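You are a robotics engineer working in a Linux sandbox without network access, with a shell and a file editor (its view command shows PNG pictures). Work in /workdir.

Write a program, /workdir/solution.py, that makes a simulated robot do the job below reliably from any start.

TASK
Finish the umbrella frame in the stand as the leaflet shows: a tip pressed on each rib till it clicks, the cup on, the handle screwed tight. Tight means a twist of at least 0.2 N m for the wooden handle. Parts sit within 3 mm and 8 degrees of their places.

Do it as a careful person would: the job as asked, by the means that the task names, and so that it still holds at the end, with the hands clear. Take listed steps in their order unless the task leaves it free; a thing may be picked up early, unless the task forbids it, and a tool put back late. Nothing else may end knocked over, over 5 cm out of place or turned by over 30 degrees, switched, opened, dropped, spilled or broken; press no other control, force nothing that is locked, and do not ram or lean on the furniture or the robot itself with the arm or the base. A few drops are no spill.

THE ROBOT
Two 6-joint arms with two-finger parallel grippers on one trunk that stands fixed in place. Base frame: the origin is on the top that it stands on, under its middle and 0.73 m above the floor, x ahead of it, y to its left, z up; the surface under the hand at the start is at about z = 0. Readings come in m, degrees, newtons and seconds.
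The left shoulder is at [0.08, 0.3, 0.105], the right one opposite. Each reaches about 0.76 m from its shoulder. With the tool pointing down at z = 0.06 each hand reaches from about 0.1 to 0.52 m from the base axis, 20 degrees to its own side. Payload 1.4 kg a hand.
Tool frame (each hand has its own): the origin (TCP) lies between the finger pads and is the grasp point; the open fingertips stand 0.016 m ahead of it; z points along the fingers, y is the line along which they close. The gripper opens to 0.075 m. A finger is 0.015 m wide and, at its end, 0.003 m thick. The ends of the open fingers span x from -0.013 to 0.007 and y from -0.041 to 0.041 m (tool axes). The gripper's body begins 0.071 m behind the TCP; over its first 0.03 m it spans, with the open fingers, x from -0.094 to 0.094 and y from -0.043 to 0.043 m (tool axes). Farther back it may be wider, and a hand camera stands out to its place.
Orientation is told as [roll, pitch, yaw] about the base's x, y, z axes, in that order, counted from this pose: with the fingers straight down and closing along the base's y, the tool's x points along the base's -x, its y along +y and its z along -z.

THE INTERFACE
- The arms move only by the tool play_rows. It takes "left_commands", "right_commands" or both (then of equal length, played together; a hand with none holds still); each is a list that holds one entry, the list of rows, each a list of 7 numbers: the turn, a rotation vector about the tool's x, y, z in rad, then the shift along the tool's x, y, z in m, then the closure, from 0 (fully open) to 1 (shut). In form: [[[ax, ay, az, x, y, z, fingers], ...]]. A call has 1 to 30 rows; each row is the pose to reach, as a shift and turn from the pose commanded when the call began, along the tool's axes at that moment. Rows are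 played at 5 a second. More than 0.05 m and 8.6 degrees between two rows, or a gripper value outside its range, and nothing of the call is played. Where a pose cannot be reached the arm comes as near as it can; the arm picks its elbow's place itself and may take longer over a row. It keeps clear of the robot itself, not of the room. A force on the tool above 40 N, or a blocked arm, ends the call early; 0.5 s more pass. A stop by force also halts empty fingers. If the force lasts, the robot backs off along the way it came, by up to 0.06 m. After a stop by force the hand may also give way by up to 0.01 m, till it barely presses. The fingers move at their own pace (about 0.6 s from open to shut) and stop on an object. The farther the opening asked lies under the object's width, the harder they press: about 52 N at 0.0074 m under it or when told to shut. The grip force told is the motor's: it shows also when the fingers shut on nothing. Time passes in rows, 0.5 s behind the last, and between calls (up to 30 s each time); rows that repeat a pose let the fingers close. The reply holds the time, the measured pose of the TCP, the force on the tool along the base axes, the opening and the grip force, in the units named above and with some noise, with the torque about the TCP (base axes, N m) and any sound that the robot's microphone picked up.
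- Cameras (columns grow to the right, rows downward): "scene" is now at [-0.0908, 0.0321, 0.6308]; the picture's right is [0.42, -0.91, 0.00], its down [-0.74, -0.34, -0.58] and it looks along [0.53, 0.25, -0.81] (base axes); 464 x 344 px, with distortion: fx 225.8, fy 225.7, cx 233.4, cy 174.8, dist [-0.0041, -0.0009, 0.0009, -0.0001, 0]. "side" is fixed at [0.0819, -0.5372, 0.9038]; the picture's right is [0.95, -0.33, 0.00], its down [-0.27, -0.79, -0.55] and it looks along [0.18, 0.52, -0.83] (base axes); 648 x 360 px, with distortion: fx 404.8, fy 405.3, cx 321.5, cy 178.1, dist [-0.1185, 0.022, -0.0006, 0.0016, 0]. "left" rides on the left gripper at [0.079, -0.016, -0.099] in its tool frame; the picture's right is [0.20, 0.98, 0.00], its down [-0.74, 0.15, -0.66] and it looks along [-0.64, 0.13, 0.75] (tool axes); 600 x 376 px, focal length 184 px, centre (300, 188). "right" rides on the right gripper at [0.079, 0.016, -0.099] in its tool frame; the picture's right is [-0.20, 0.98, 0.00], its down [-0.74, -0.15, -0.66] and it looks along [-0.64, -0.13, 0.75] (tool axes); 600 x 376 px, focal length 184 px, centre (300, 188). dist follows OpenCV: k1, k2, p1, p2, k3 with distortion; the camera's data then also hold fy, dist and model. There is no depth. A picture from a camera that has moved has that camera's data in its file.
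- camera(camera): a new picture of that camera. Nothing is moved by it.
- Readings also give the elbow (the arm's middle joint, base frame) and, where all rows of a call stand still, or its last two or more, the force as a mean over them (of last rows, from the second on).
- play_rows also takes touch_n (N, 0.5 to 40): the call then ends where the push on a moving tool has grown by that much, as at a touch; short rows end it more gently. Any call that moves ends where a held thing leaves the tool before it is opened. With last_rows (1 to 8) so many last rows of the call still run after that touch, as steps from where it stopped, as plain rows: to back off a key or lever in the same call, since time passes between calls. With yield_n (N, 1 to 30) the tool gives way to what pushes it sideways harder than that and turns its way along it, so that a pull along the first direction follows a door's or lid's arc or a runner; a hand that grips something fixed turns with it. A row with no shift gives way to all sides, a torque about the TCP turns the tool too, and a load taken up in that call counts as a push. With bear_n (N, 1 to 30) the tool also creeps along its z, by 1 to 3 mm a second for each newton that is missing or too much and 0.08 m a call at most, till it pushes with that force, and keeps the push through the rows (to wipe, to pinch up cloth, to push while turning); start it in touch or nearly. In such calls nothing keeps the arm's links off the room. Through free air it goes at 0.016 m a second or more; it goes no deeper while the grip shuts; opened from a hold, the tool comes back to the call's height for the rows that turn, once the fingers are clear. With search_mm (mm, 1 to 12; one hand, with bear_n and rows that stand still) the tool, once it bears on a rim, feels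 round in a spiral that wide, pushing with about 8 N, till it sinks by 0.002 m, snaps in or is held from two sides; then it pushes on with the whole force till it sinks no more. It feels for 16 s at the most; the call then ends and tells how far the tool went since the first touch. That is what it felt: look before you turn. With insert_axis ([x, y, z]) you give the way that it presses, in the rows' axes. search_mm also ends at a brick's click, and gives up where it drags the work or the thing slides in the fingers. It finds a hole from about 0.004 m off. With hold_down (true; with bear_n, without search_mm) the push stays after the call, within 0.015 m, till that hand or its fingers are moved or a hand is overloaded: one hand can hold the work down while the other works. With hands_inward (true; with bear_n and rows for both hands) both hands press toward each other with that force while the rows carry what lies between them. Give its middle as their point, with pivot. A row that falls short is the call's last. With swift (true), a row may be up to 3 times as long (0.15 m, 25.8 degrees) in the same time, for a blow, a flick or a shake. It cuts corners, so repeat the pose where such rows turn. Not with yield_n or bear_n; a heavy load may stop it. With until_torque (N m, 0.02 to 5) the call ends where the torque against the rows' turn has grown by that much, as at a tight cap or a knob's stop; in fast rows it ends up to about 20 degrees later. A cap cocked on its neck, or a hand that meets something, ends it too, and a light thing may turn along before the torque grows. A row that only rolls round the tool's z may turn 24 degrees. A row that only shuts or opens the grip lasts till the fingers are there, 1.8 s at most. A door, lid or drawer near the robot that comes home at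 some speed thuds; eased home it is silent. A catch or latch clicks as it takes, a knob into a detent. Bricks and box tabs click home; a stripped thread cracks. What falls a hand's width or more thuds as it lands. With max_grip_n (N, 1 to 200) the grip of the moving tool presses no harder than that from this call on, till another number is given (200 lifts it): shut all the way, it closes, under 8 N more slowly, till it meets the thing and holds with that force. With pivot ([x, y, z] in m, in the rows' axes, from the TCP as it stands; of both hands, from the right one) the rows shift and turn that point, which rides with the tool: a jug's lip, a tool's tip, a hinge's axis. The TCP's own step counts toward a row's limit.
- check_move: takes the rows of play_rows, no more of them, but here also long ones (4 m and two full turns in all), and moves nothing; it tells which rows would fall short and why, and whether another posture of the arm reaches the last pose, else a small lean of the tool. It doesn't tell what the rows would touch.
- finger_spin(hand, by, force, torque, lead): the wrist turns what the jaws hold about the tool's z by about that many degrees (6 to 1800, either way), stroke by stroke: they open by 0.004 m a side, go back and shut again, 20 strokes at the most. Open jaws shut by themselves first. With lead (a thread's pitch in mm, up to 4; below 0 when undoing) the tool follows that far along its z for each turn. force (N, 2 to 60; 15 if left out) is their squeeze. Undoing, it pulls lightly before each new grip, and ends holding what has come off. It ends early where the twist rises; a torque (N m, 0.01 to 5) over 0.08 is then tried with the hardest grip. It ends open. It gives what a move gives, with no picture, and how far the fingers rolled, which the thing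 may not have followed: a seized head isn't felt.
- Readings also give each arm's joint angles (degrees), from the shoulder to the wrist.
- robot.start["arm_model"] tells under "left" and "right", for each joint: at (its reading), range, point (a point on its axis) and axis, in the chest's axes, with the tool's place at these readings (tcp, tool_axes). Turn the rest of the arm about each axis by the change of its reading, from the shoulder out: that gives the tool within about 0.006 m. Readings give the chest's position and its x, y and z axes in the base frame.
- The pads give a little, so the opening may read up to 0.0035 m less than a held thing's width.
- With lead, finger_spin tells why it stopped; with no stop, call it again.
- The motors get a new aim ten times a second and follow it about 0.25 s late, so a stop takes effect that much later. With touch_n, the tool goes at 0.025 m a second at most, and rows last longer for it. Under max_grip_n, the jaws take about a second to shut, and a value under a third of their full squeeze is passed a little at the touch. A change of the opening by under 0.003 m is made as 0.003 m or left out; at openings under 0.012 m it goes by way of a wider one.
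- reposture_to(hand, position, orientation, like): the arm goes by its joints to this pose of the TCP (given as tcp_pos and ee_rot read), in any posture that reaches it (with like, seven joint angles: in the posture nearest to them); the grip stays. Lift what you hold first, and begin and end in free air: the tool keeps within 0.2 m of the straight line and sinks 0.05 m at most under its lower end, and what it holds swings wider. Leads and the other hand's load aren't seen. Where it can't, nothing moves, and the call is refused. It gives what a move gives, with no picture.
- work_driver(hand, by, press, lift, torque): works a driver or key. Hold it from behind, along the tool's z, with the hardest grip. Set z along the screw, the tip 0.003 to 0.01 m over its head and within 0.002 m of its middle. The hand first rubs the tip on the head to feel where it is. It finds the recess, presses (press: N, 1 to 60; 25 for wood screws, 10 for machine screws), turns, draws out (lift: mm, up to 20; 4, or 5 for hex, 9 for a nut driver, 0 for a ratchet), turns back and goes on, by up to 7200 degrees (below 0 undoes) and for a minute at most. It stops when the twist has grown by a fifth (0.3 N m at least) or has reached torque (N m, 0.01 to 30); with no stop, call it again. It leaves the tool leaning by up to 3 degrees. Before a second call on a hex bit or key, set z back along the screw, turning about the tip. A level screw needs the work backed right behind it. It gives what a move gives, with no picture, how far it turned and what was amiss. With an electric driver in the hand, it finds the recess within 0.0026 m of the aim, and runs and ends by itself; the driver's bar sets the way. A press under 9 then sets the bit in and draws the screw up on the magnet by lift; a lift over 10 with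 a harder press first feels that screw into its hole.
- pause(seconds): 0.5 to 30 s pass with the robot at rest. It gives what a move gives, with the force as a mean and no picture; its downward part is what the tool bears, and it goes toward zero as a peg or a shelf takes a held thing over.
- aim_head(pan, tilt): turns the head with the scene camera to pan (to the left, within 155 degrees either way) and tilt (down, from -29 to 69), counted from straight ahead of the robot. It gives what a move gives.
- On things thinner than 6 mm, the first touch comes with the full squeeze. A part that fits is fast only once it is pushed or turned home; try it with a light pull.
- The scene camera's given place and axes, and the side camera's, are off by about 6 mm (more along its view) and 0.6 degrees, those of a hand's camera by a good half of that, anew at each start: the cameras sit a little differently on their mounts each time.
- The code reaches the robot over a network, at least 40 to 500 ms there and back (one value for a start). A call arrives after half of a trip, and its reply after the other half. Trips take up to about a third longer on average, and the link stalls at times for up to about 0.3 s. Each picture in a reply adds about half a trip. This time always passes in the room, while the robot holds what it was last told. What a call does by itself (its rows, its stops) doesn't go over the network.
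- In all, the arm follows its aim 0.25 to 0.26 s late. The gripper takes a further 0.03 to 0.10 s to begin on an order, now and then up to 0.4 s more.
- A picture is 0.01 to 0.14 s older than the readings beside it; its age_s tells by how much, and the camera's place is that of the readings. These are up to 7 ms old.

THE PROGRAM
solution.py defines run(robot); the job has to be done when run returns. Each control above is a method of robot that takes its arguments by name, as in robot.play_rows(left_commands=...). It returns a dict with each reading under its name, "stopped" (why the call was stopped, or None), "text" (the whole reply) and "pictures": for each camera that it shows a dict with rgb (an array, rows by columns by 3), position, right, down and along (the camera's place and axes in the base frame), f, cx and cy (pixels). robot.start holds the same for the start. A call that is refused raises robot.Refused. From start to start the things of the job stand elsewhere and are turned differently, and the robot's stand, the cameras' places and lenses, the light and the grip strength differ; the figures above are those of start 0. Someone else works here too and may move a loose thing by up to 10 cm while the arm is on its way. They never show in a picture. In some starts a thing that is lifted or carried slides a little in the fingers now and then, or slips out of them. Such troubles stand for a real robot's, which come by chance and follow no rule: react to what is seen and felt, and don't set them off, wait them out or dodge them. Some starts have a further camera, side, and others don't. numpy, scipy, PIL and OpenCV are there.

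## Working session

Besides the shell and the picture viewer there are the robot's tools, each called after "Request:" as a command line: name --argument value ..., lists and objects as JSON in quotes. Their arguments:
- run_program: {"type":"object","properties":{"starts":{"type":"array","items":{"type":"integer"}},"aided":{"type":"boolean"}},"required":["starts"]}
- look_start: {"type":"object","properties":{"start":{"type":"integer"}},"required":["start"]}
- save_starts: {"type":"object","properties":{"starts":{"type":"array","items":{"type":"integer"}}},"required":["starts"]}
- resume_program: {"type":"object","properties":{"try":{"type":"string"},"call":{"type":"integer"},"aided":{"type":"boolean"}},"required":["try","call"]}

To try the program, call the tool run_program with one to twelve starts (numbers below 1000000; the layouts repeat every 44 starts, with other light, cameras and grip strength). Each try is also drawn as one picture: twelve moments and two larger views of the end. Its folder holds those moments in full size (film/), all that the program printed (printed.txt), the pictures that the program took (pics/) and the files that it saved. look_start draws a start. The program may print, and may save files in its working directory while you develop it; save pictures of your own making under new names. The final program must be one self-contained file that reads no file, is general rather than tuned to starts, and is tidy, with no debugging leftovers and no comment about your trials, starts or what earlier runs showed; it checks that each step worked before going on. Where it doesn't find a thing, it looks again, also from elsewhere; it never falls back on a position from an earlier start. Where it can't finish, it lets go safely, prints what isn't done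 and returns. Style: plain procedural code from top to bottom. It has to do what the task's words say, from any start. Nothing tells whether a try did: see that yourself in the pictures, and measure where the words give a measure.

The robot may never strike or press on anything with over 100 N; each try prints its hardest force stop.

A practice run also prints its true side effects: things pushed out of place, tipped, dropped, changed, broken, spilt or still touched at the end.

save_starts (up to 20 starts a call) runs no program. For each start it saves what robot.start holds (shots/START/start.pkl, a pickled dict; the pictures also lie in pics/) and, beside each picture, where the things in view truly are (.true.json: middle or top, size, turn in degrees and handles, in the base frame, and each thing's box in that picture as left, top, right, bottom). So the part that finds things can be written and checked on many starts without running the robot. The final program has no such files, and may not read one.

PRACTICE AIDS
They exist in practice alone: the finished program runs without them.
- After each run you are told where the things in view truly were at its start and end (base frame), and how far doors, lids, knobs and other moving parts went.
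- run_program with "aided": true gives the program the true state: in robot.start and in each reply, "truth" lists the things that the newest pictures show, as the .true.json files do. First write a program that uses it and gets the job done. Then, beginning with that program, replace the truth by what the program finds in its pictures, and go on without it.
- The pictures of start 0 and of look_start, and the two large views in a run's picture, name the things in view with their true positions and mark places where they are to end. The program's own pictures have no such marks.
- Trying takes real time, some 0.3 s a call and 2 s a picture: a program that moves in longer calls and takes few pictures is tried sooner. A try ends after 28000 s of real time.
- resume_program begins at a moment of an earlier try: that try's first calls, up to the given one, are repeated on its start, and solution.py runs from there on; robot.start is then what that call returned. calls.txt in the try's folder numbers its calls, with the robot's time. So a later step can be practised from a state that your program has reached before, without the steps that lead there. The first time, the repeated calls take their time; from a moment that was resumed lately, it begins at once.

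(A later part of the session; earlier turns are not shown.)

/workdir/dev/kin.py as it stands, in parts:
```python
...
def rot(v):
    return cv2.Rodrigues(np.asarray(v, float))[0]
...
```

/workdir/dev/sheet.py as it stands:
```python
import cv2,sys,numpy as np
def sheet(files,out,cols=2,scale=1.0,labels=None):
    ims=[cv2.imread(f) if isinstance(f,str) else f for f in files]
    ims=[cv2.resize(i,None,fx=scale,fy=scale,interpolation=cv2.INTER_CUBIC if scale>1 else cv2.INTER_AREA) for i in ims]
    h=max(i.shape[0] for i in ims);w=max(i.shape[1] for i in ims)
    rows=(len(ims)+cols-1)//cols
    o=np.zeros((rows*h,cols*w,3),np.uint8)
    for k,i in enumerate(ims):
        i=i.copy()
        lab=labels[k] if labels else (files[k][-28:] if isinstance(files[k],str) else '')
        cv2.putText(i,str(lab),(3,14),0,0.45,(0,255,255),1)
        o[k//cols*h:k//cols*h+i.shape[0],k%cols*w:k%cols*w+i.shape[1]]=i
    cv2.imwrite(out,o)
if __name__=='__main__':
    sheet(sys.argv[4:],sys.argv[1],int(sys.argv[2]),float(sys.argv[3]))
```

Request:
run_program --starts '[0]' --aided true

```text
start 0: the program ran to its end; ended at 56 s after 43 calls; force stops 0; side effects: none; picture: runs/004_start0/film.png
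truly, at the start (base frame, m): silver tip cup middle [0.191, -0.096, 0.008], turned 77.0 degrees; red rib tip middle [0.421, 0.145, 0.005], turned -114.0 degrees; red rib tip middle [0.174, 0.17, 0.005], turned -145.0 degrees; red rib tip middle [0.262, 0.25, 0.026], turned -90.0 degrees; red rib tip middle [0.312, 0.25, 0.026], turned -90.0 degrees; red rib tip middle [0.312, 0.19, 0.026], turned -90.0 degrees; red rib tip middle [0.538, 0.03, 0.005], turned -8.0 degrees; red rib tip middle [0.443, 0.071, 0.005], turned -36.0 degrees; wooden handle middle [0.405, 0.025, 0.015], turned 144.0 degrees; tipping leaflet middle [0.517, -0.251, 0.133], turned -85.0 degrees; tip board middle [0.287, 0.22, 0.01], turned -90.0 degrees; handle board middle [0.279, -0.149, 0.012], turned -94.0 degrees; frame stand middle [0.287, 0.02, 0.105], turned -90.0 degrees
truly, at the end (base frame, m): silver tip cup middle [0.191, -0.096, 0.008], turned 77.0 degrees; red rib tip middle [0.421, 0.145, 0.005], turned -114.0 degrees; red rib tip middle [0.174, 0.17, 0.005], turned -145.0 degrees; red rib tip middle [0.262, 0.25, 0.026], turned -90.0 degrees; red rib tip middle [0.262, 0.19, 0.026], turned -90.0 degrees; red rib tip middle [0.312, 0.25, 0.026], turned -90.0 degrees; red rib tip middle [0.312, 0.19, 0.026], turned -90.0 degrees; red rib tip middle [0.538, 0.03, 0.005], turned -8.0 degrees; red rib tip middle [0.443, 0.071, 0.005], turned -36.0 degrees; wooden handle middle [0.405, 0.025, 0.015], turned 144.0 degrees; tip board middle [0.287, 0.22, 0.01], turned -90.0 degrees; frame stand middle [0.287, 0.02, 0.105], turned -90.0 degrees; handle board middle [0.279, -0.149, 0.012], turned -94.0 degrees; tipping leaflet middle [0.517, -0.251, 0.133], turned -85.0 degrees
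]
right go [ 0.44 -0.2   0.29] err mm [ 0.3 -0.6  0.2] deg [ 0.325  -0.5986  0.7368] F [-3.0, -1.8, -4.3] [0.02, -0.05, 0.03] pics []
right go [ 0.47  -0.27   0.285] err mm [-5.5 -1.2  7.5] deg [-0.0832 -0.5994 -0.962 ] F [0.2, 0.1, 2.1] [0.02, 0.05, -0.09] pics []
right go [ 0.46 -0.37  0.28] err mm [-1.3 -0.4  3.5] deg [-0.3141  0.2025 -1.1457] F [1.6, 0.5, 2.1] [-0.02, 0.0, -0.06] pics []
right go [ 0.25 -0.25  0.28] err mm [4.9 1.5 5. ] deg [ 0.8979 -1.0976  0.9395] F [1.1, -0.7, 2.9] [0.06, -0.01, 0.04] pics []
left go [0.3  0.28 0.28] err mm [-2.6  1.   2.9] deg [-0.2456  0.1006 -0.4719] F [0.8, 0.3, 1.8] [-0.01, 0.07, -0.05] pics []
left go [0.2356 0.0813 0.28  ] err mm [-3.777   7.2164 -5.1   ] deg [1.1935 0.9124 1.1562] F [-0.7, 1.8, -3.7] [0.01, 0.02, 0.05] pics []
left go [0.2516 0.0621 0.25  ] err mm [-1.1467  3.7676  4.5   ] deg [-0.0229 -0.1272  1.0574] F [0.7, 0.6, 1.9] [0.01, 0.04, 0.05] pics []
left go [0.2356 0.0813 0.24  ] err mm [-0.377   2.2164  2.    ] deg [0.1358 0.3028 0.9589] F [0.5, -1.1, 2.5] [0.02, 0.04, 0.08] pics []
left go [0.2227 0.0966 0.24  ] err mm [0.6788 1.4956 2.6   ] deg [0.1728 0.4131 0.8543] F [0.4, -0.6, 1.4] [0.01, 0.07, 0.0] pics []
left go [0.2212 0.0439 0.26  ] err mm [-1.0215  0.7586 -4.3   ] deg [ 0.0664  0.4019 -0.564 ] F [-0.2, 2.5, -3.2] [0.01, 0.01, -0.08] pics []
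left go [0.2748 0.0889 0.26  ] err mm [-1.4446  0.2635 -4.2   ] deg [0.6748 0.2015 0.6362] F [-1.9, -0.9, -2.6] [0.04, -0.01, 0.07] pics []
left go [0.287 0.02  0.28 ] err mm [-0.3  0.8  0.3] deg [-0.3841 -0.3201 -0.4   ] F [-1.6, 2.4, -3.1] [-0.03, -0.05, -0.04] pics []
left go [0.287 0.02  0.245] err mm [ 0.1  0.  -1.4] deg [-0.2884 -0.1225 -0.4425] F [-1.0, 1.5, -3.4] [-0.05, -0.02, -0.04] pics []
right go [ 0.25 -0.1   0.25] err mm [-0.2 -5.5  2.8] deg [-0.3026  0.2616 -1.7   ] F [0.8, -0.5, 0.9] [-0.03, 0.02, -0.05] pics []
right go [ 0.27 -0.08  0.26] err mm [-2.2 -2.3  3.6] deg [-0.6399  0.3799 -1.2685] F [-0.6, 0.2, 1.3] [-0.06, 0.05, -0.06] pics []
right go [ 0.25 -0.25  0.28] err mm [ 2.4  4.2 -5.7] deg [0.1547 0.7023 1.7137] F [0.6, 0.1, -2.9] [0.06, -0.04, 0.04] pics []
left go [0.3  0.28 0.28] err mm [-0.6 -2.4  1. ] deg [-0.0749  0.7008 -1.2568] F [2.3, 0.0, 2.3] [0.02, 0.06, -0.03] pics []
left go [0.31 0.25 0.08] err mm [1.9 2.9 5.7] deg [ 0.5974 -1.0016 -0.2948] F [0.8, 0.1, 1.8] [0.0, 0.05, 0.01] pics []
left go [0.28 0.25 0.07] err mm [ 1.  -0.7  3.1] deg [-0.2583  0.7009 -0.5484] F [2.1, -0.8, 1.3] [0.0, 0.04, -0.03] pics []
```

```bash
cd /workdir; ls runs/004_start0 runs/004_start0/pics | head -80; python3 - <<'E'
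import cv2,glob,sys
sys.path.insert(0,'dev')
from sheet import sheet
fs=sorted(glob.glob('runs/004_start0/pics/*right.png'))[1:4]
sheet([cv2.rotate(cv2.imread(f),cv2.ROTATE_180)[120:] for f in fs],'dev/a.png',1,2.6,labels=fs)
fs=sorted(glob.glob('runs/004_start0/pics/*left.png'))[1:10]
sheet([cv2.rotate(cv2.imread(f),cv2.ROTATE_180) for f in fs],'dev/b.png',3,1.1,labels=fs)
E
```

```text
runs/004_start0:
calls.txt
film
film.png
log.pkl
pics
printed.txt
solution.py

runs/004_start0/pics:
000_left.json
000_left.png
000_right.json
000_right.png
000_scene.json
000_scene.png
000_side.json
000_side.png
003_right.json
003_right.png
006_right.json
006_right.png
008_right.json
008_right.png
012_left.json
012_left.png
016_left.json
016_left.png
018_left.json
018_left.png
020_left.json
020_left.png
023_left.json
023_left.png
025_left.json
025_left.png
028_left.json
028_left.png
030_left.json
030_left.png
032_left.json
032_left.png
033_scene.json
033_scene.png
034_side.json
034_side.png
036_right.json
036_right.png
039_right.json
039_right.png
044_left.json
044_left.png
046_left.json
046_left.png
049_left.json
049_left.png
051_left.json
051_left.png
```

View /workdir/dev/a.png

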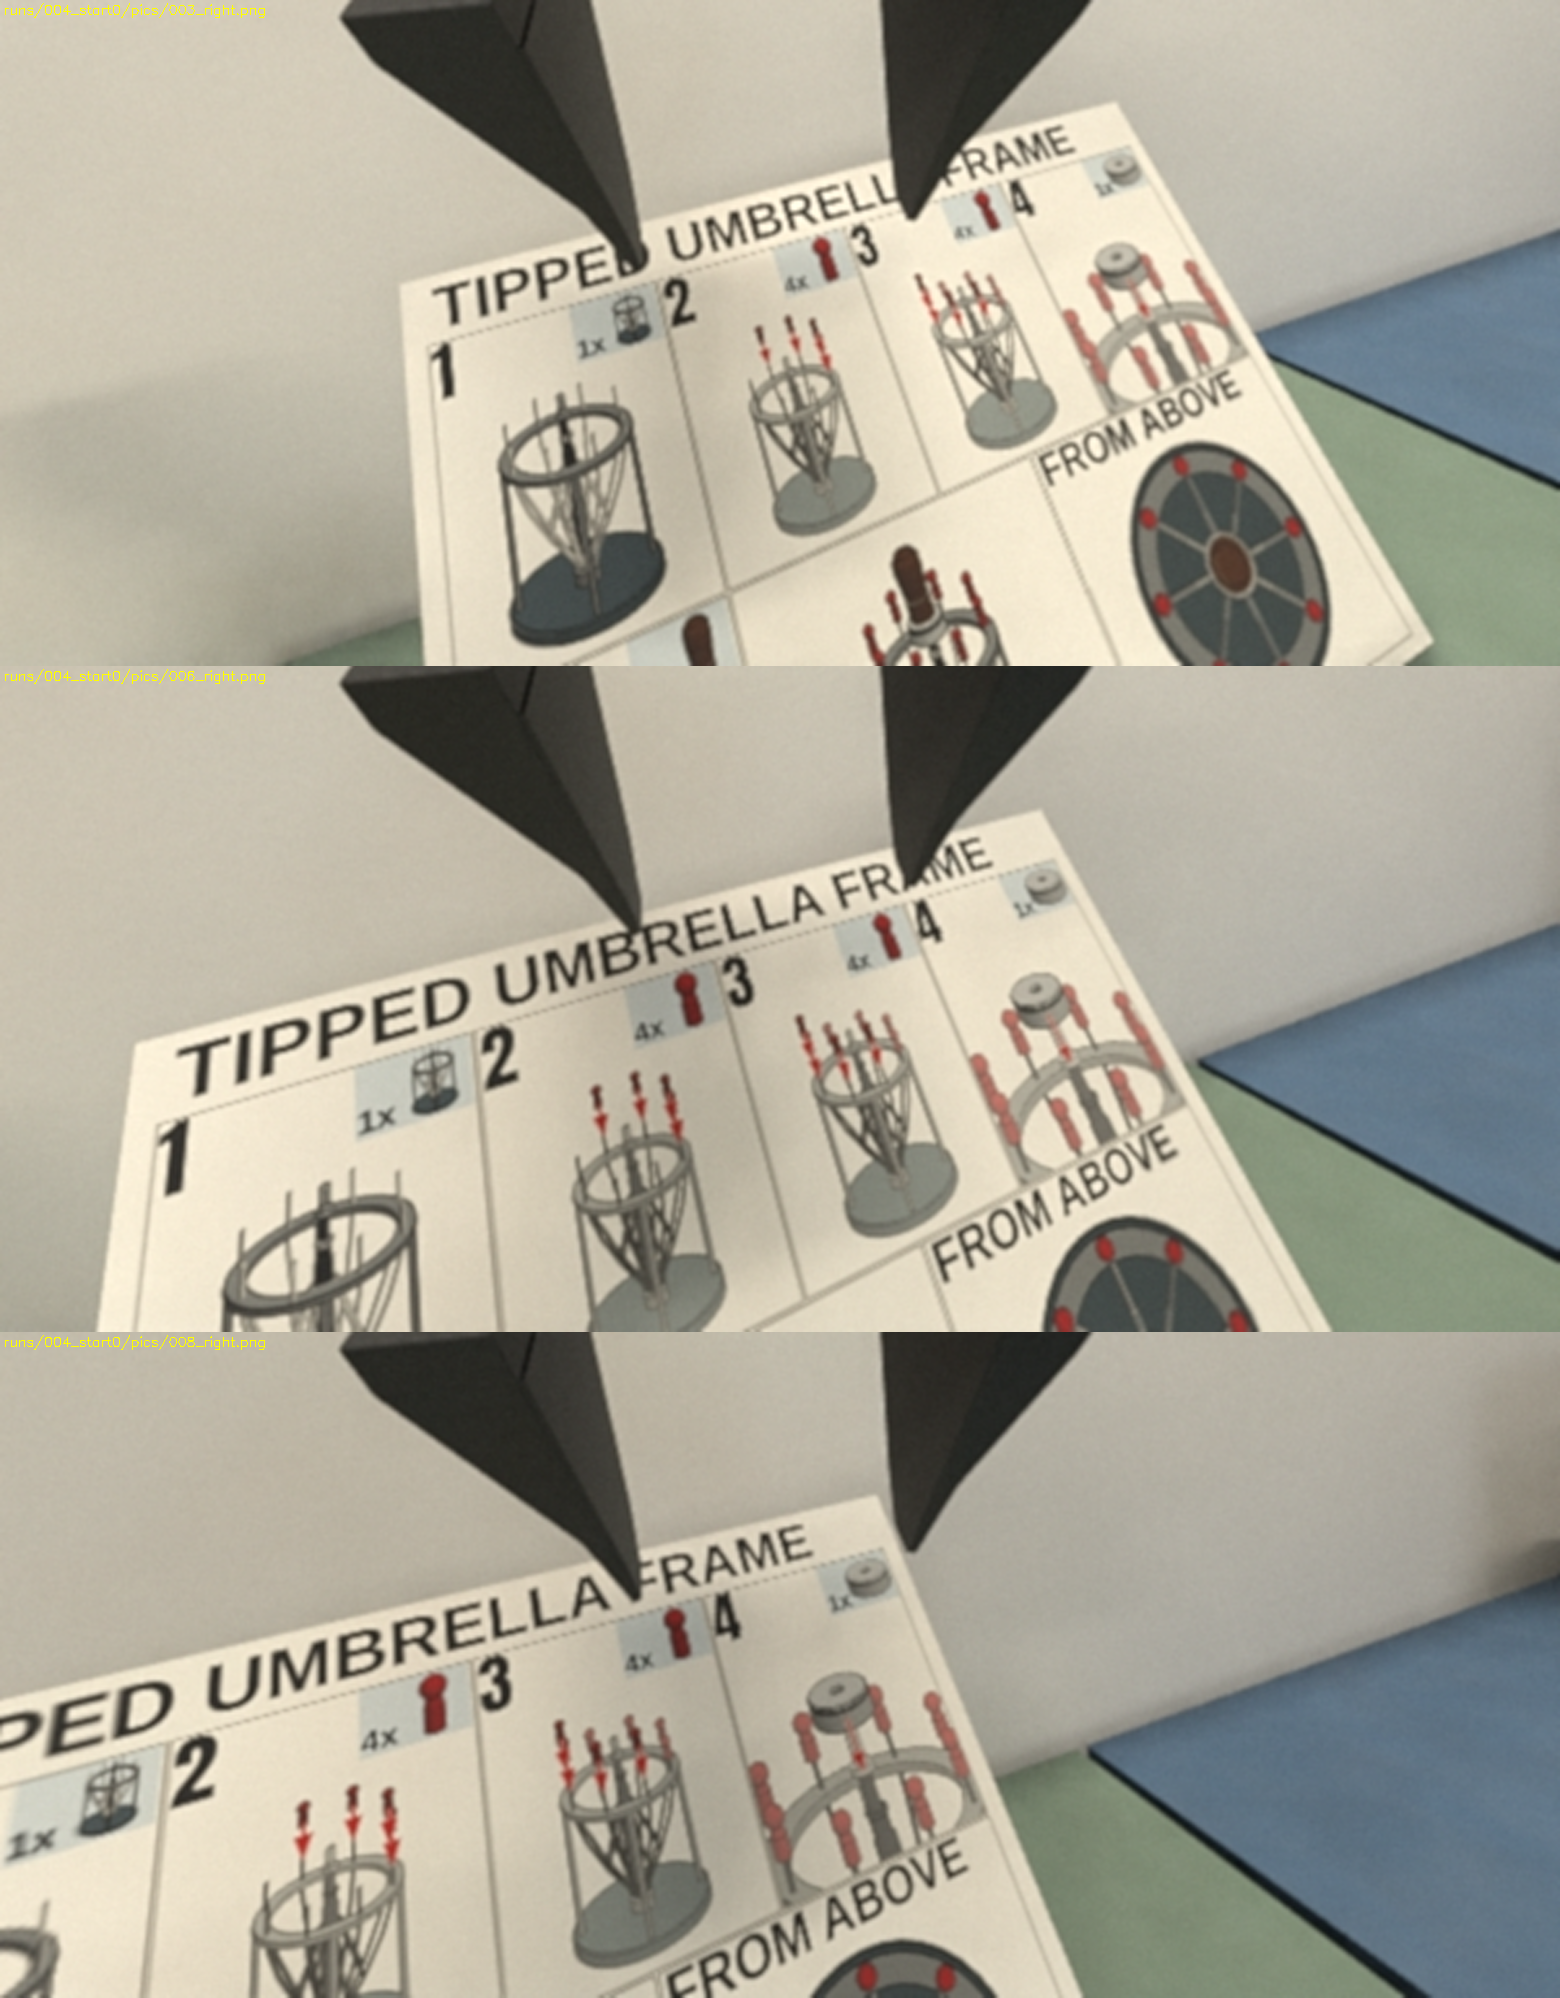

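View /workdir/dev/b.png

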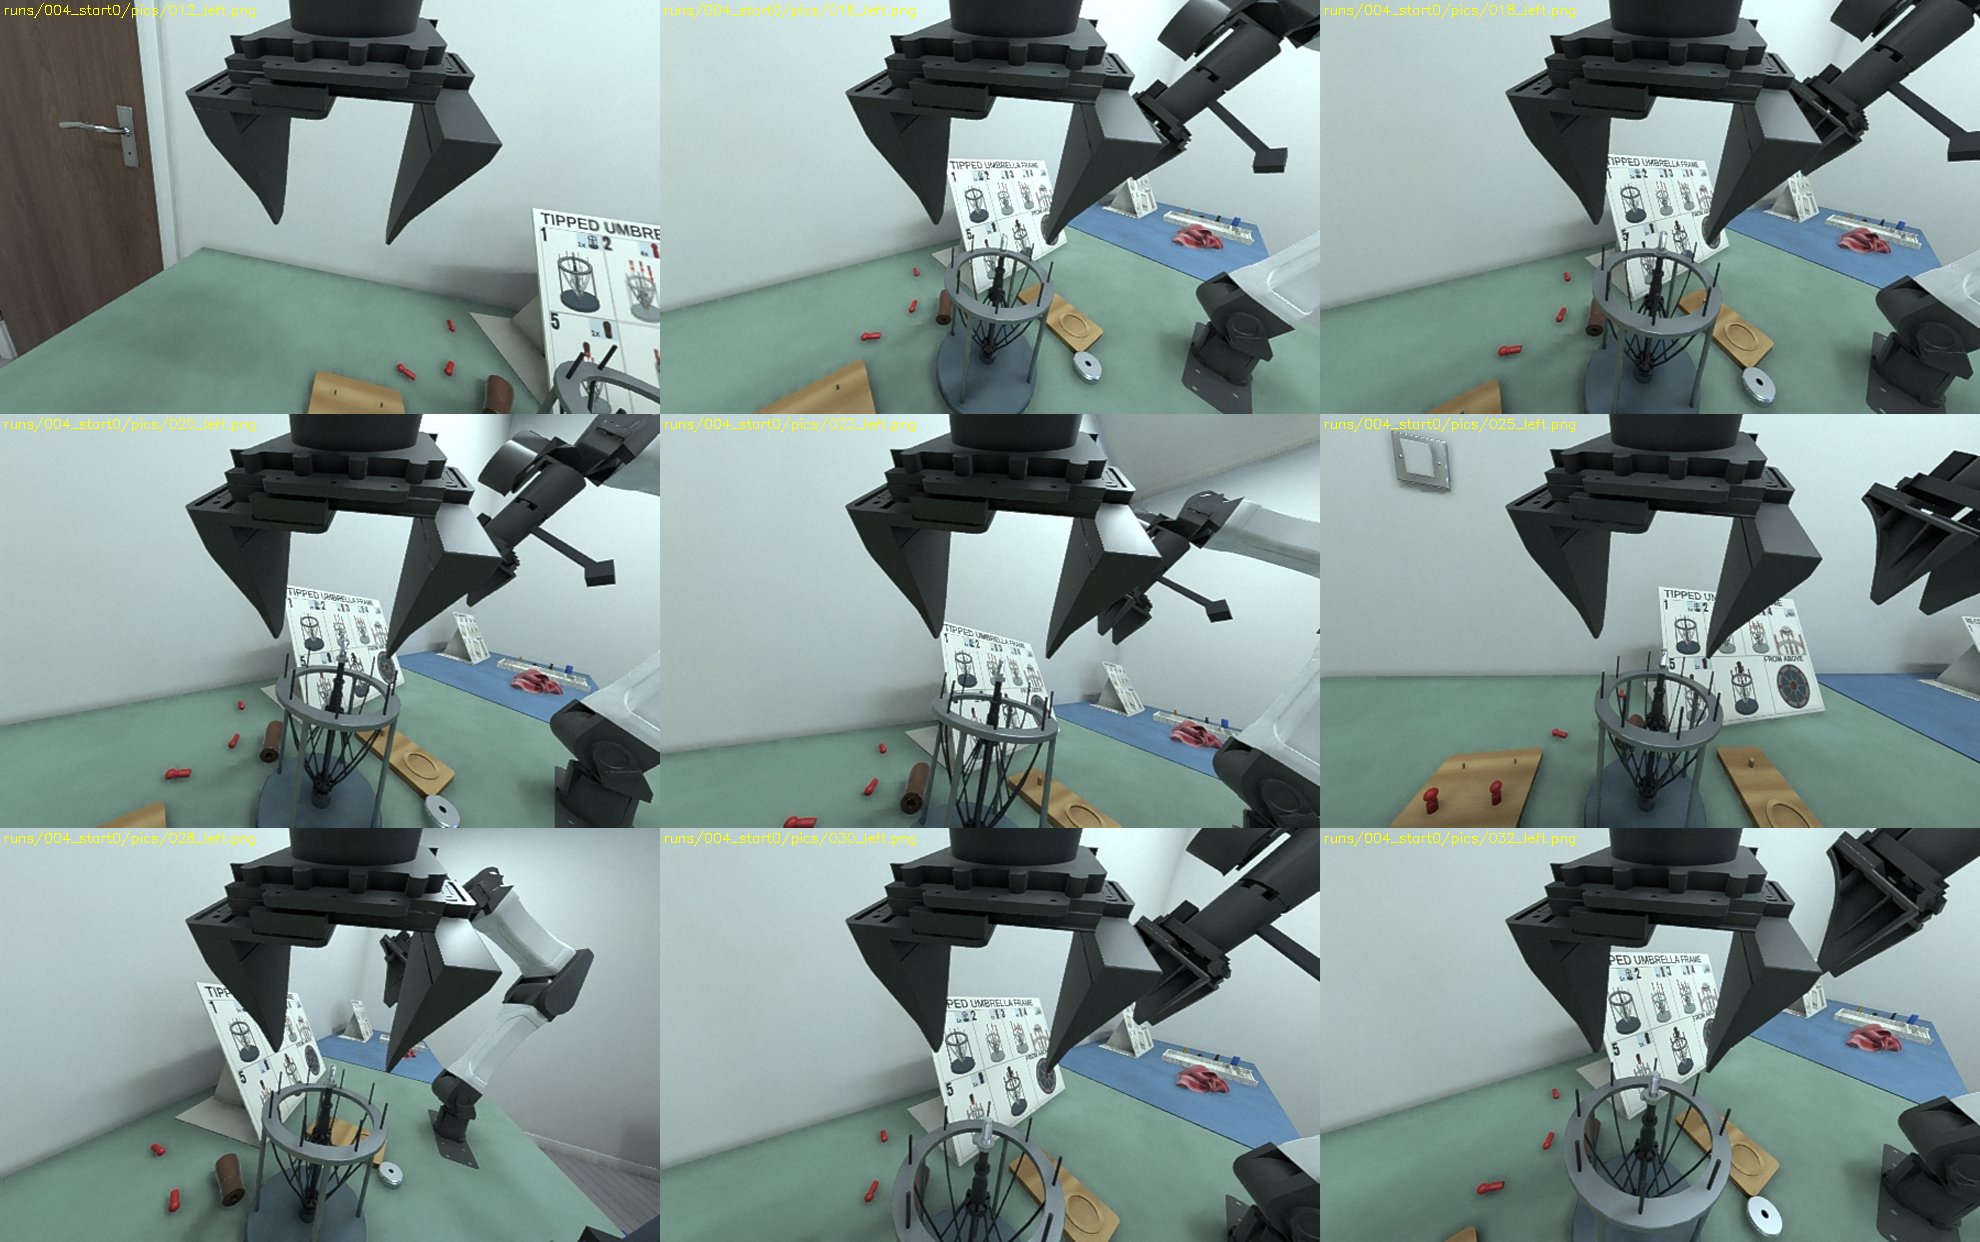

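```bash
cd /workdir; python3 - <<'E'
import cv2,glob,sys
sys.path.insert(0,'dev')
from sheet import sheet
P='runs/004_start0/pics/'
def L(n): return cv2.rotate(cv2.imread(P+n+'.png'),cv2.ROTATE_180)
sheet([L('032_left')[186:376,200:430],L('020_left')[186:376,190:420],L('023_left')[186:376,190:420],L('028_left')[186:376,180:410]],'dev/a.png',2,4.2,labels='abcd')
sheet([L('036_right'),L('039_right'),L('044_left'),L('046_left'),L('049_left'),L('051_left'),cv2.imread(P+'033_scene.png'),cv2.imread(P+'034_side.png')],'dev/b.png',3,1.0,labels='abcdefgh')
E
```

```text
(no output)
```

View /workdir/dev/a.png

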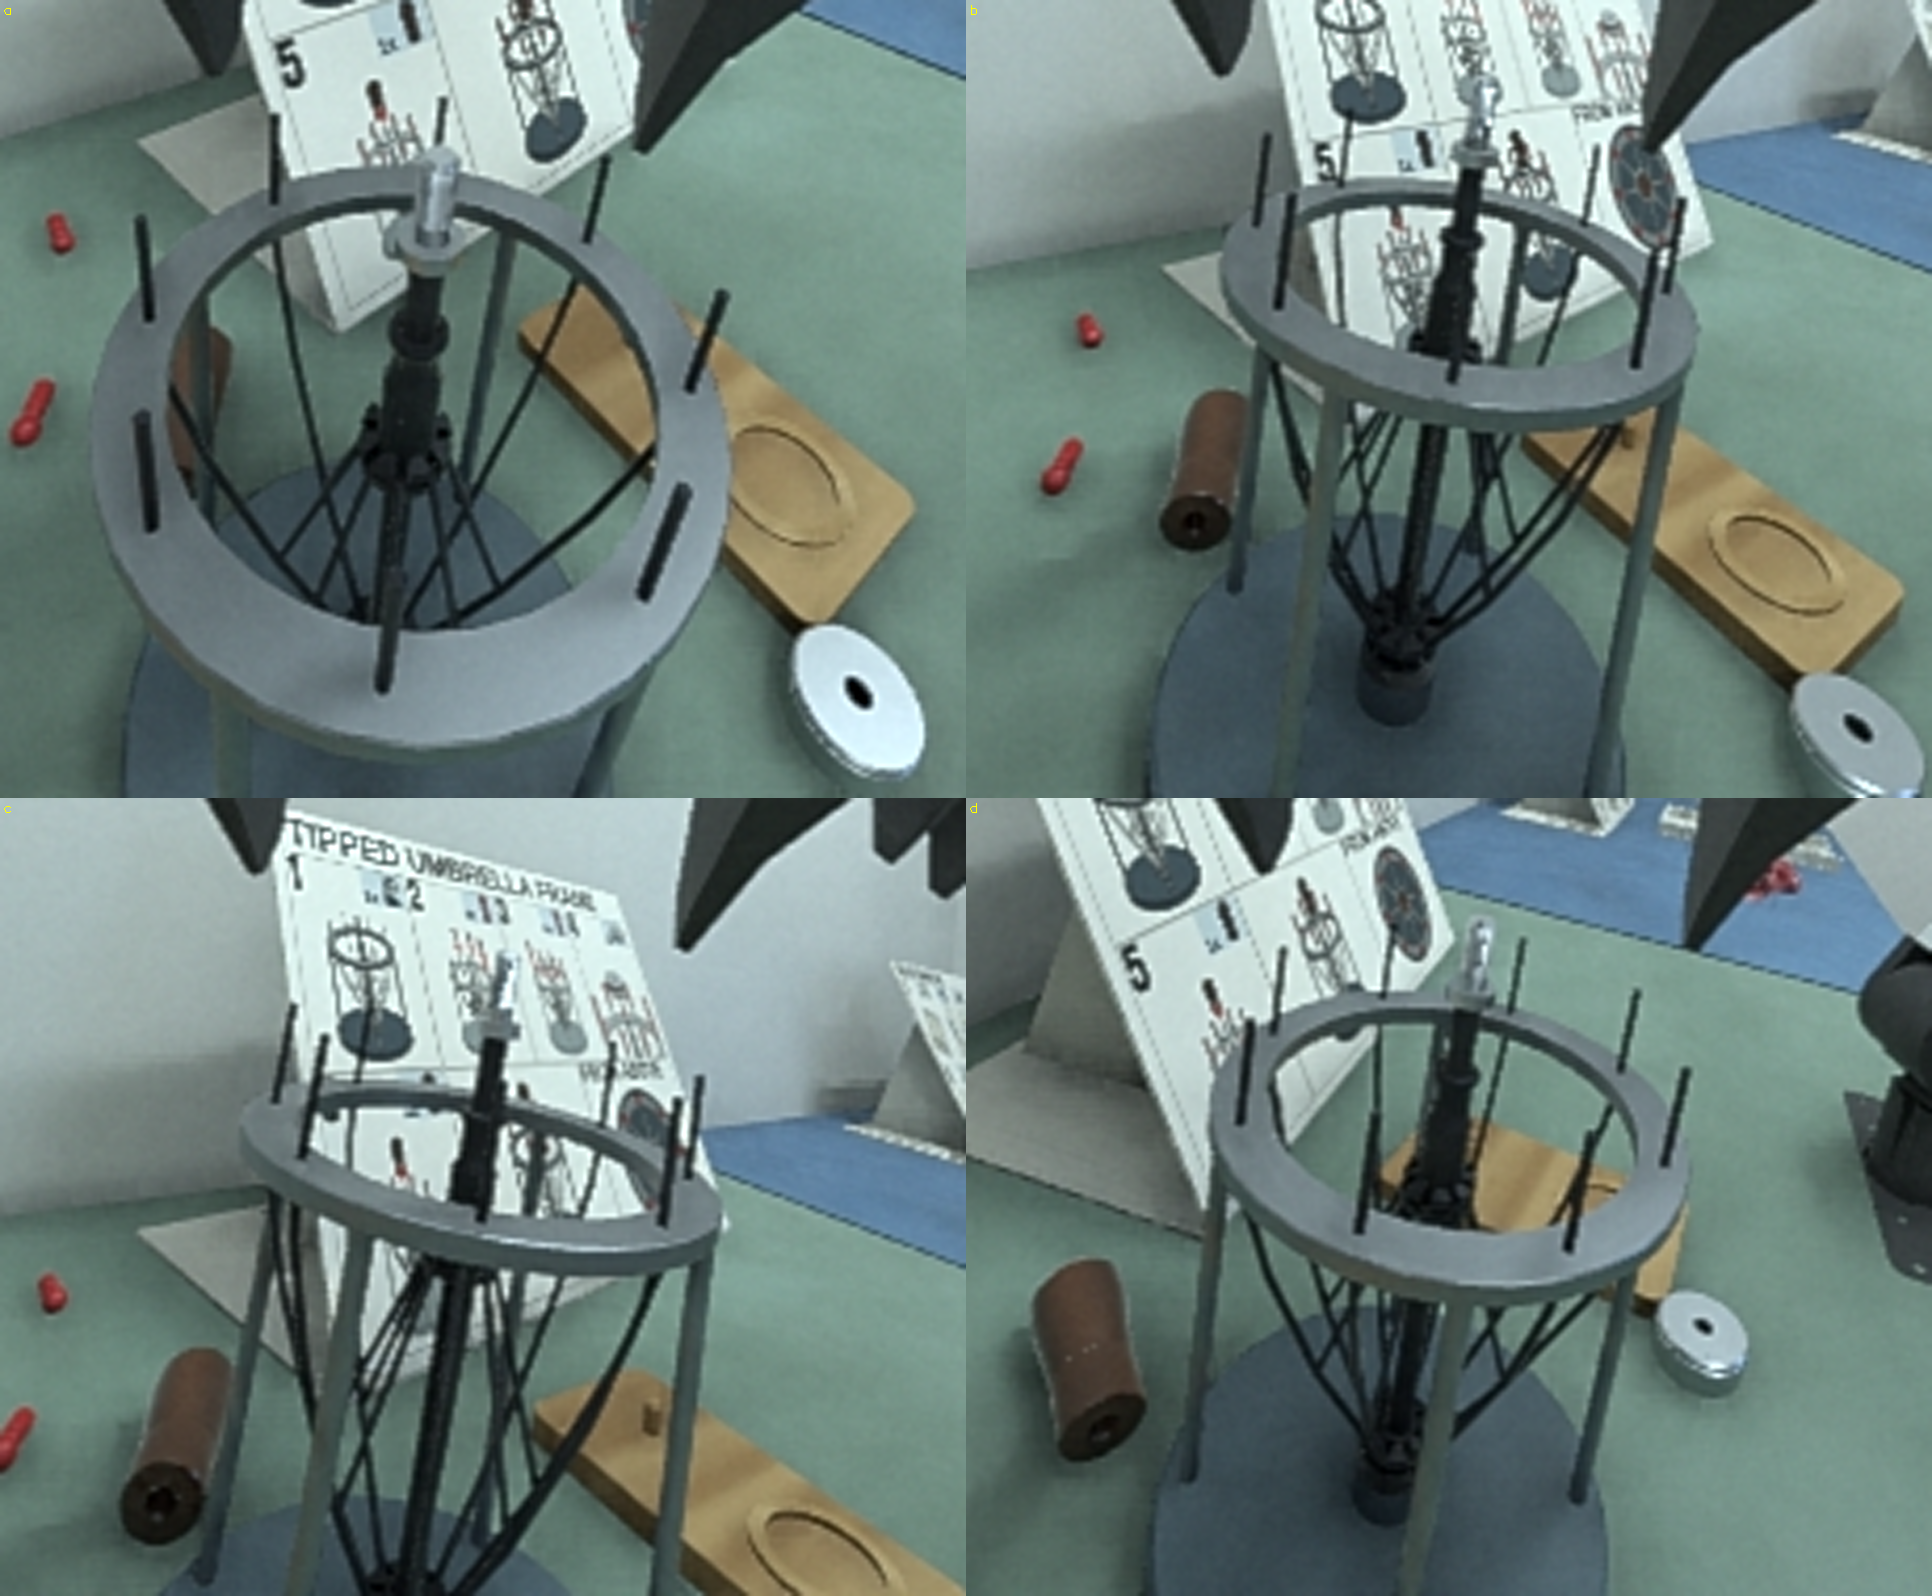

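View /workdir/dev/b.png

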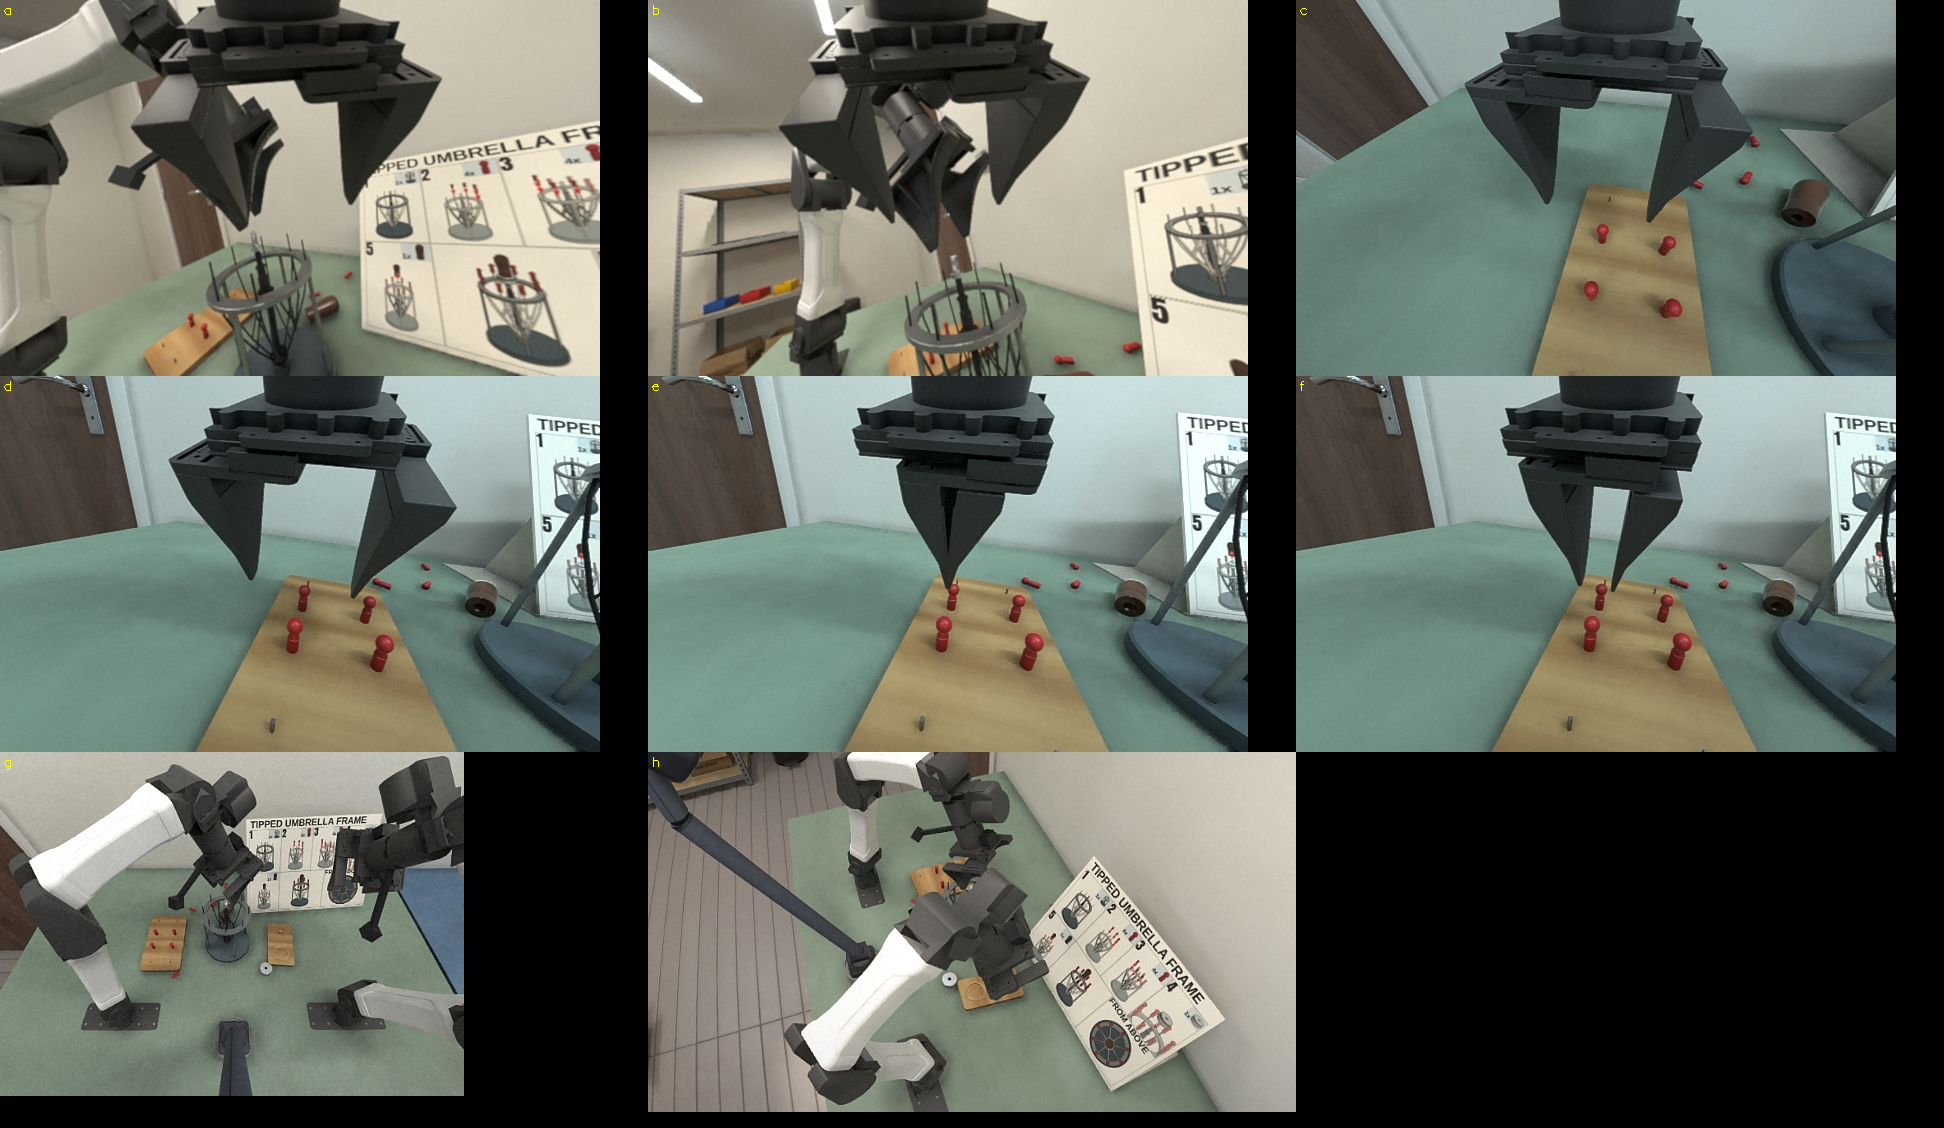

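```bash
cd /workdir; cat > dev/fit0.py <<'E'
import sys,json;sys.path.insert(0,'dev')
from kin import *
from scipy.optimize import least_squares
np.set_printoptions(precision=4,suppress=True,linewidth=200)
P='runs/004_start0/pics/'
def uv(p,x0,y0,ox,oy):
    x=(p[0]-ox+0.5)/4.2-0.5+x0; y=(p[1]-oy+0.5)/4.2-0.5+y0
    return np.array([599-x,375-y])
obs={
'032_left':((200,186,0,0),dict(top=[(141,216),(274,114),(442,97),(605,157),(724,290),(684,484),(143,412)],base=[(150,320),(276,204),(588,240),(692,390),(645,598),(383,690),(152,528)],stud=[(440,157)],collar=[(423,238)])),
'020_left':((190,186,966,0),dict(top=[(1268,134),(1350,112),(1597,145),(1682,199),(1652,255),(1293,197)],base=[(1257,226),(1340,186),(1584,226),(1668,292),(1636,365),(1453,382),(1279,307)],stud=[(1488,84)],collar=[(1476,152)],foot=[(1236,590)],socket=[(1393,700)])),
'023_left':((190,186,0,798),dict(top=[(292,1005),(325,1036),(612,1044),(700,1076),(678,1098)],base=[(278,1102),(303,1157),(482,1220),(664,1225),(688,1177)],stud=[(506,955)],collar=[(497,1026)],foot=[(208,1578)])),
'028_left':((180,186,966,798),dict(top=[(1250,1020),(1283,947),(1392,924),(1523,938),(1637,989),(1686,1068),(1590,1132),(1376,1110)],base=[(1240,1123),(1275,1031),(1383,998),(1513,1010),(1621,1071),(1667,1163),(1568,1250),(1360,1231)],stud=[(1482,921)],collar=[(1472,993)],foot=[(1186,1478),(1580,1500)])),
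}
C=np.array([0.287,0.02,0])
def model(m):
    Rr,zt,zb,zc,Rp,zf,a0=m
    a=np.radians(22.5+45*np.arange(8))+a0; b=np.radians(90*np.arange(4))+a0
    ring=lambda R,z,a:C+np.c_[R*np.cos(a),R*np.sin(a),np.full(len(a),z)]
    return dict(top=ring(Rr,zt,a),base=ring(Rr,zb,a),stud=C+np.array([[0,0,0.21]]),collar=C+np.array([[0,0,zc]]),foot=ring(Rp,zf,b))
cams={}
for n in obs:
    c=json.load(open(P+n+'.json'));cams[n]=(np.array(c['position']),np.array([c['right'],c['down'],c['along']]).T)
def res(x,loose=0):
    M=model(x[:7]);out=[]
    for i,(n,(crop,o)) in enumerate(obs.items()):
        p,R=cams[n];d=x[7+6*i:13+6*i];p=p+d[:3];R=rot(d[3:])@R
        for k,pts in o.items():
            if k not in M: continue
            if loose and k!='stud': continue
            X=(M[k]-p)@R;U=X[:,:2]/X[:,2:]*183.7+[299.5,187.5]
            for q in pts:
                e=U-uv(q,*crop);out+=list(e[np.argmin((e**2).sum(1))])
        out+=list(d[:3]/0.02)+list(d[3:]/0.3)
    return np.array(out+[(x[5]-0.01)/0.001])
x=np.r_[0.055,0.19,0.165,0.19,0.06,0.01,0,np.zeros(24)]
x=least_squares(res,x,args=(1,)).x
r=least_squares(res,x,loss='soft_l1');x=r.x
print(x[:7],np.abs(r.fun).max(),r.fun.std())
for i,n in enumerate(obs): d=x[7+6*i:13+6*i];print(n,d[:3]*1000,np.degrees(d[3:]))
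E
python3 dev/fit0.py
```

```text
[-0.0506  0.1382  0.1193  1.5078 -0.085   0.0099 -1.1397] 123.75404639790551 20.19108358825834
032_left [ 62.7846 -57.7958 -19.911 ] [23.5752 21.8216  0.8794]
020_left [  39.4983  -19.9966 -280.4192] [-41.3929 -49.0922  -0.622 ]
023_left [  35.0167  -35.3977 -244.949 ] [-30.5614 -42.4902   4.4027]
028_left [  24.5537 -124.5409   47.6618] [41.3104  8.1268 -0.2769]
```

```bash
cd /workdir; cat >> dev/fit0.py <<'E'
for i,(n,(crop,o)) in enumerate(obs.items()):
    p,R=cams[n];M=model([0.055,0.19,0.165,0.19,0.06,0.01,0])
    X=(M['stud']-p)@R;print(n,X[:,:2]/X[:,2:]*183.7+[299.5,187.5],uv(o['stud'][0],*crop))
    X=(M['top']-p)@R;print((X[:,:2]/X[:,2:]*183.7+[299.5,187.5]).round().T);print(np.array([uv(q,*crop) for q in o['top']]).round().T)
E
python3 dev/fit0.py
```

```text
[-0.0506  0.1382  0.1193  1.5078 -0.085   0.0099 -1.1397] 123.75404639790551 20.19108358825834
032_left [ 62.7846 -57.7958 -19.911 ] [23.5752 21.8216  0.8794]
020_left [  39.4983  -19.9966 -280.4192] [-41.3929 -49.0922  -0.622 ]
023_left [  35.0167  -35.3977 -244.949 ] [-30.5614 -42.4902   4.4027]
028_left [  24.5537 -124.5409   47.6618] [41.3104  8.1268 -0.2769]
032_left [[303.8887 142.0942]] [294.619 152.   ]
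[[357. 379. 353. 280. 237. 248. 280. 320.]
 [146. 111.  63.  51.  91. 132. 154. 159.]]
[[366. 334. 294. 255. 227. 237. 365.]
 [138. 162. 166. 152. 120.  74.  91.]]
020_left [[291.2819 160.0968]] [285.0952 169.381 ]
[[332. 342. 320. 273. 246. 253. 278. 307.]
 [155. 145. 129. 121. 129. 142. 152. 157.]]
[[337. 318. 259. 239. 246. 332.]
 [157. 163. 155. 142. 129. 142.]]
023_left [[293.5896 140.5895]] [288.9048 152.    ]
[[335. 343. 320. 274. 249. 257. 282. 310.]
 [134. 129. 119. 110. 111. 118. 126. 132.]]
[[340. 332. 264. 243. 248.]
 [140. 133. 131. 123. 118.]]
028_left [[295.7959 152.8023]] [296.5238 160.0952]
[[347. 338. 294. 255. 251. 271. 300. 329.]
 [141. 121. 106. 113. 131. 146. 154. 153.]]
[[352. 344. 318. 287. 260. 248. 271. 322.]
 [137. 154. 159. 156. 144. 125. 110. 115.]]
```

```bash
cd /workdir; python3 - <<'E'
s=open('dev/fit0.py').read()
s=s.replace("return np.array(out+[(x[5]-0.01)/0.001])","return np.array(out+[(x[5]-0.01)/0.001]+list((x[:7]-X0)*(1000 if loose else 10)))").replace("x=np.r_[0.055","X0=np.array([0.055,0.19,0.165,0.19,0.06,0.01,0]);x=np.r_[0.055").replace("r=least_squares(res,x,loss='soft_l1')","r=least_squares(res,x,loss='soft_l1',x_scale=0.01)").replace("x=least_squares(res,x,args=(1,)).x","x=least_squares(res,x,args=(1,),x_scale=0.01).x").replace("d[:3]/0.02","d[:3]/(0.001 if loose else 0.01)")
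s=s[:s.index("for i,(n,(crop,o)) in enumerate(obs.items()):\n    p,R=cams[n];M=")]
open('dev/fit0.py','w').write(s)
E
python3 dev/fit0.py
```

```text
[0.0611 0.1851 0.1562 0.189  0.065  0.0103 0.4103] 4.102757669999673 0.5116207077826704
032_left [-2.3572  9.5303 -0.2131] [1.0434 0.791  0.3421]
020_left [-4.8168 11.1074 -1.216 ] [1.8492 1.2267 0.047 ]
023_left [-5.1223 11.0752 -5.0166] [ 2.1575  0.9316 -0.0033]
028_left [-3.5576  9.4386 -0.4866] [0.7467 1.5606 0.16  ]
```

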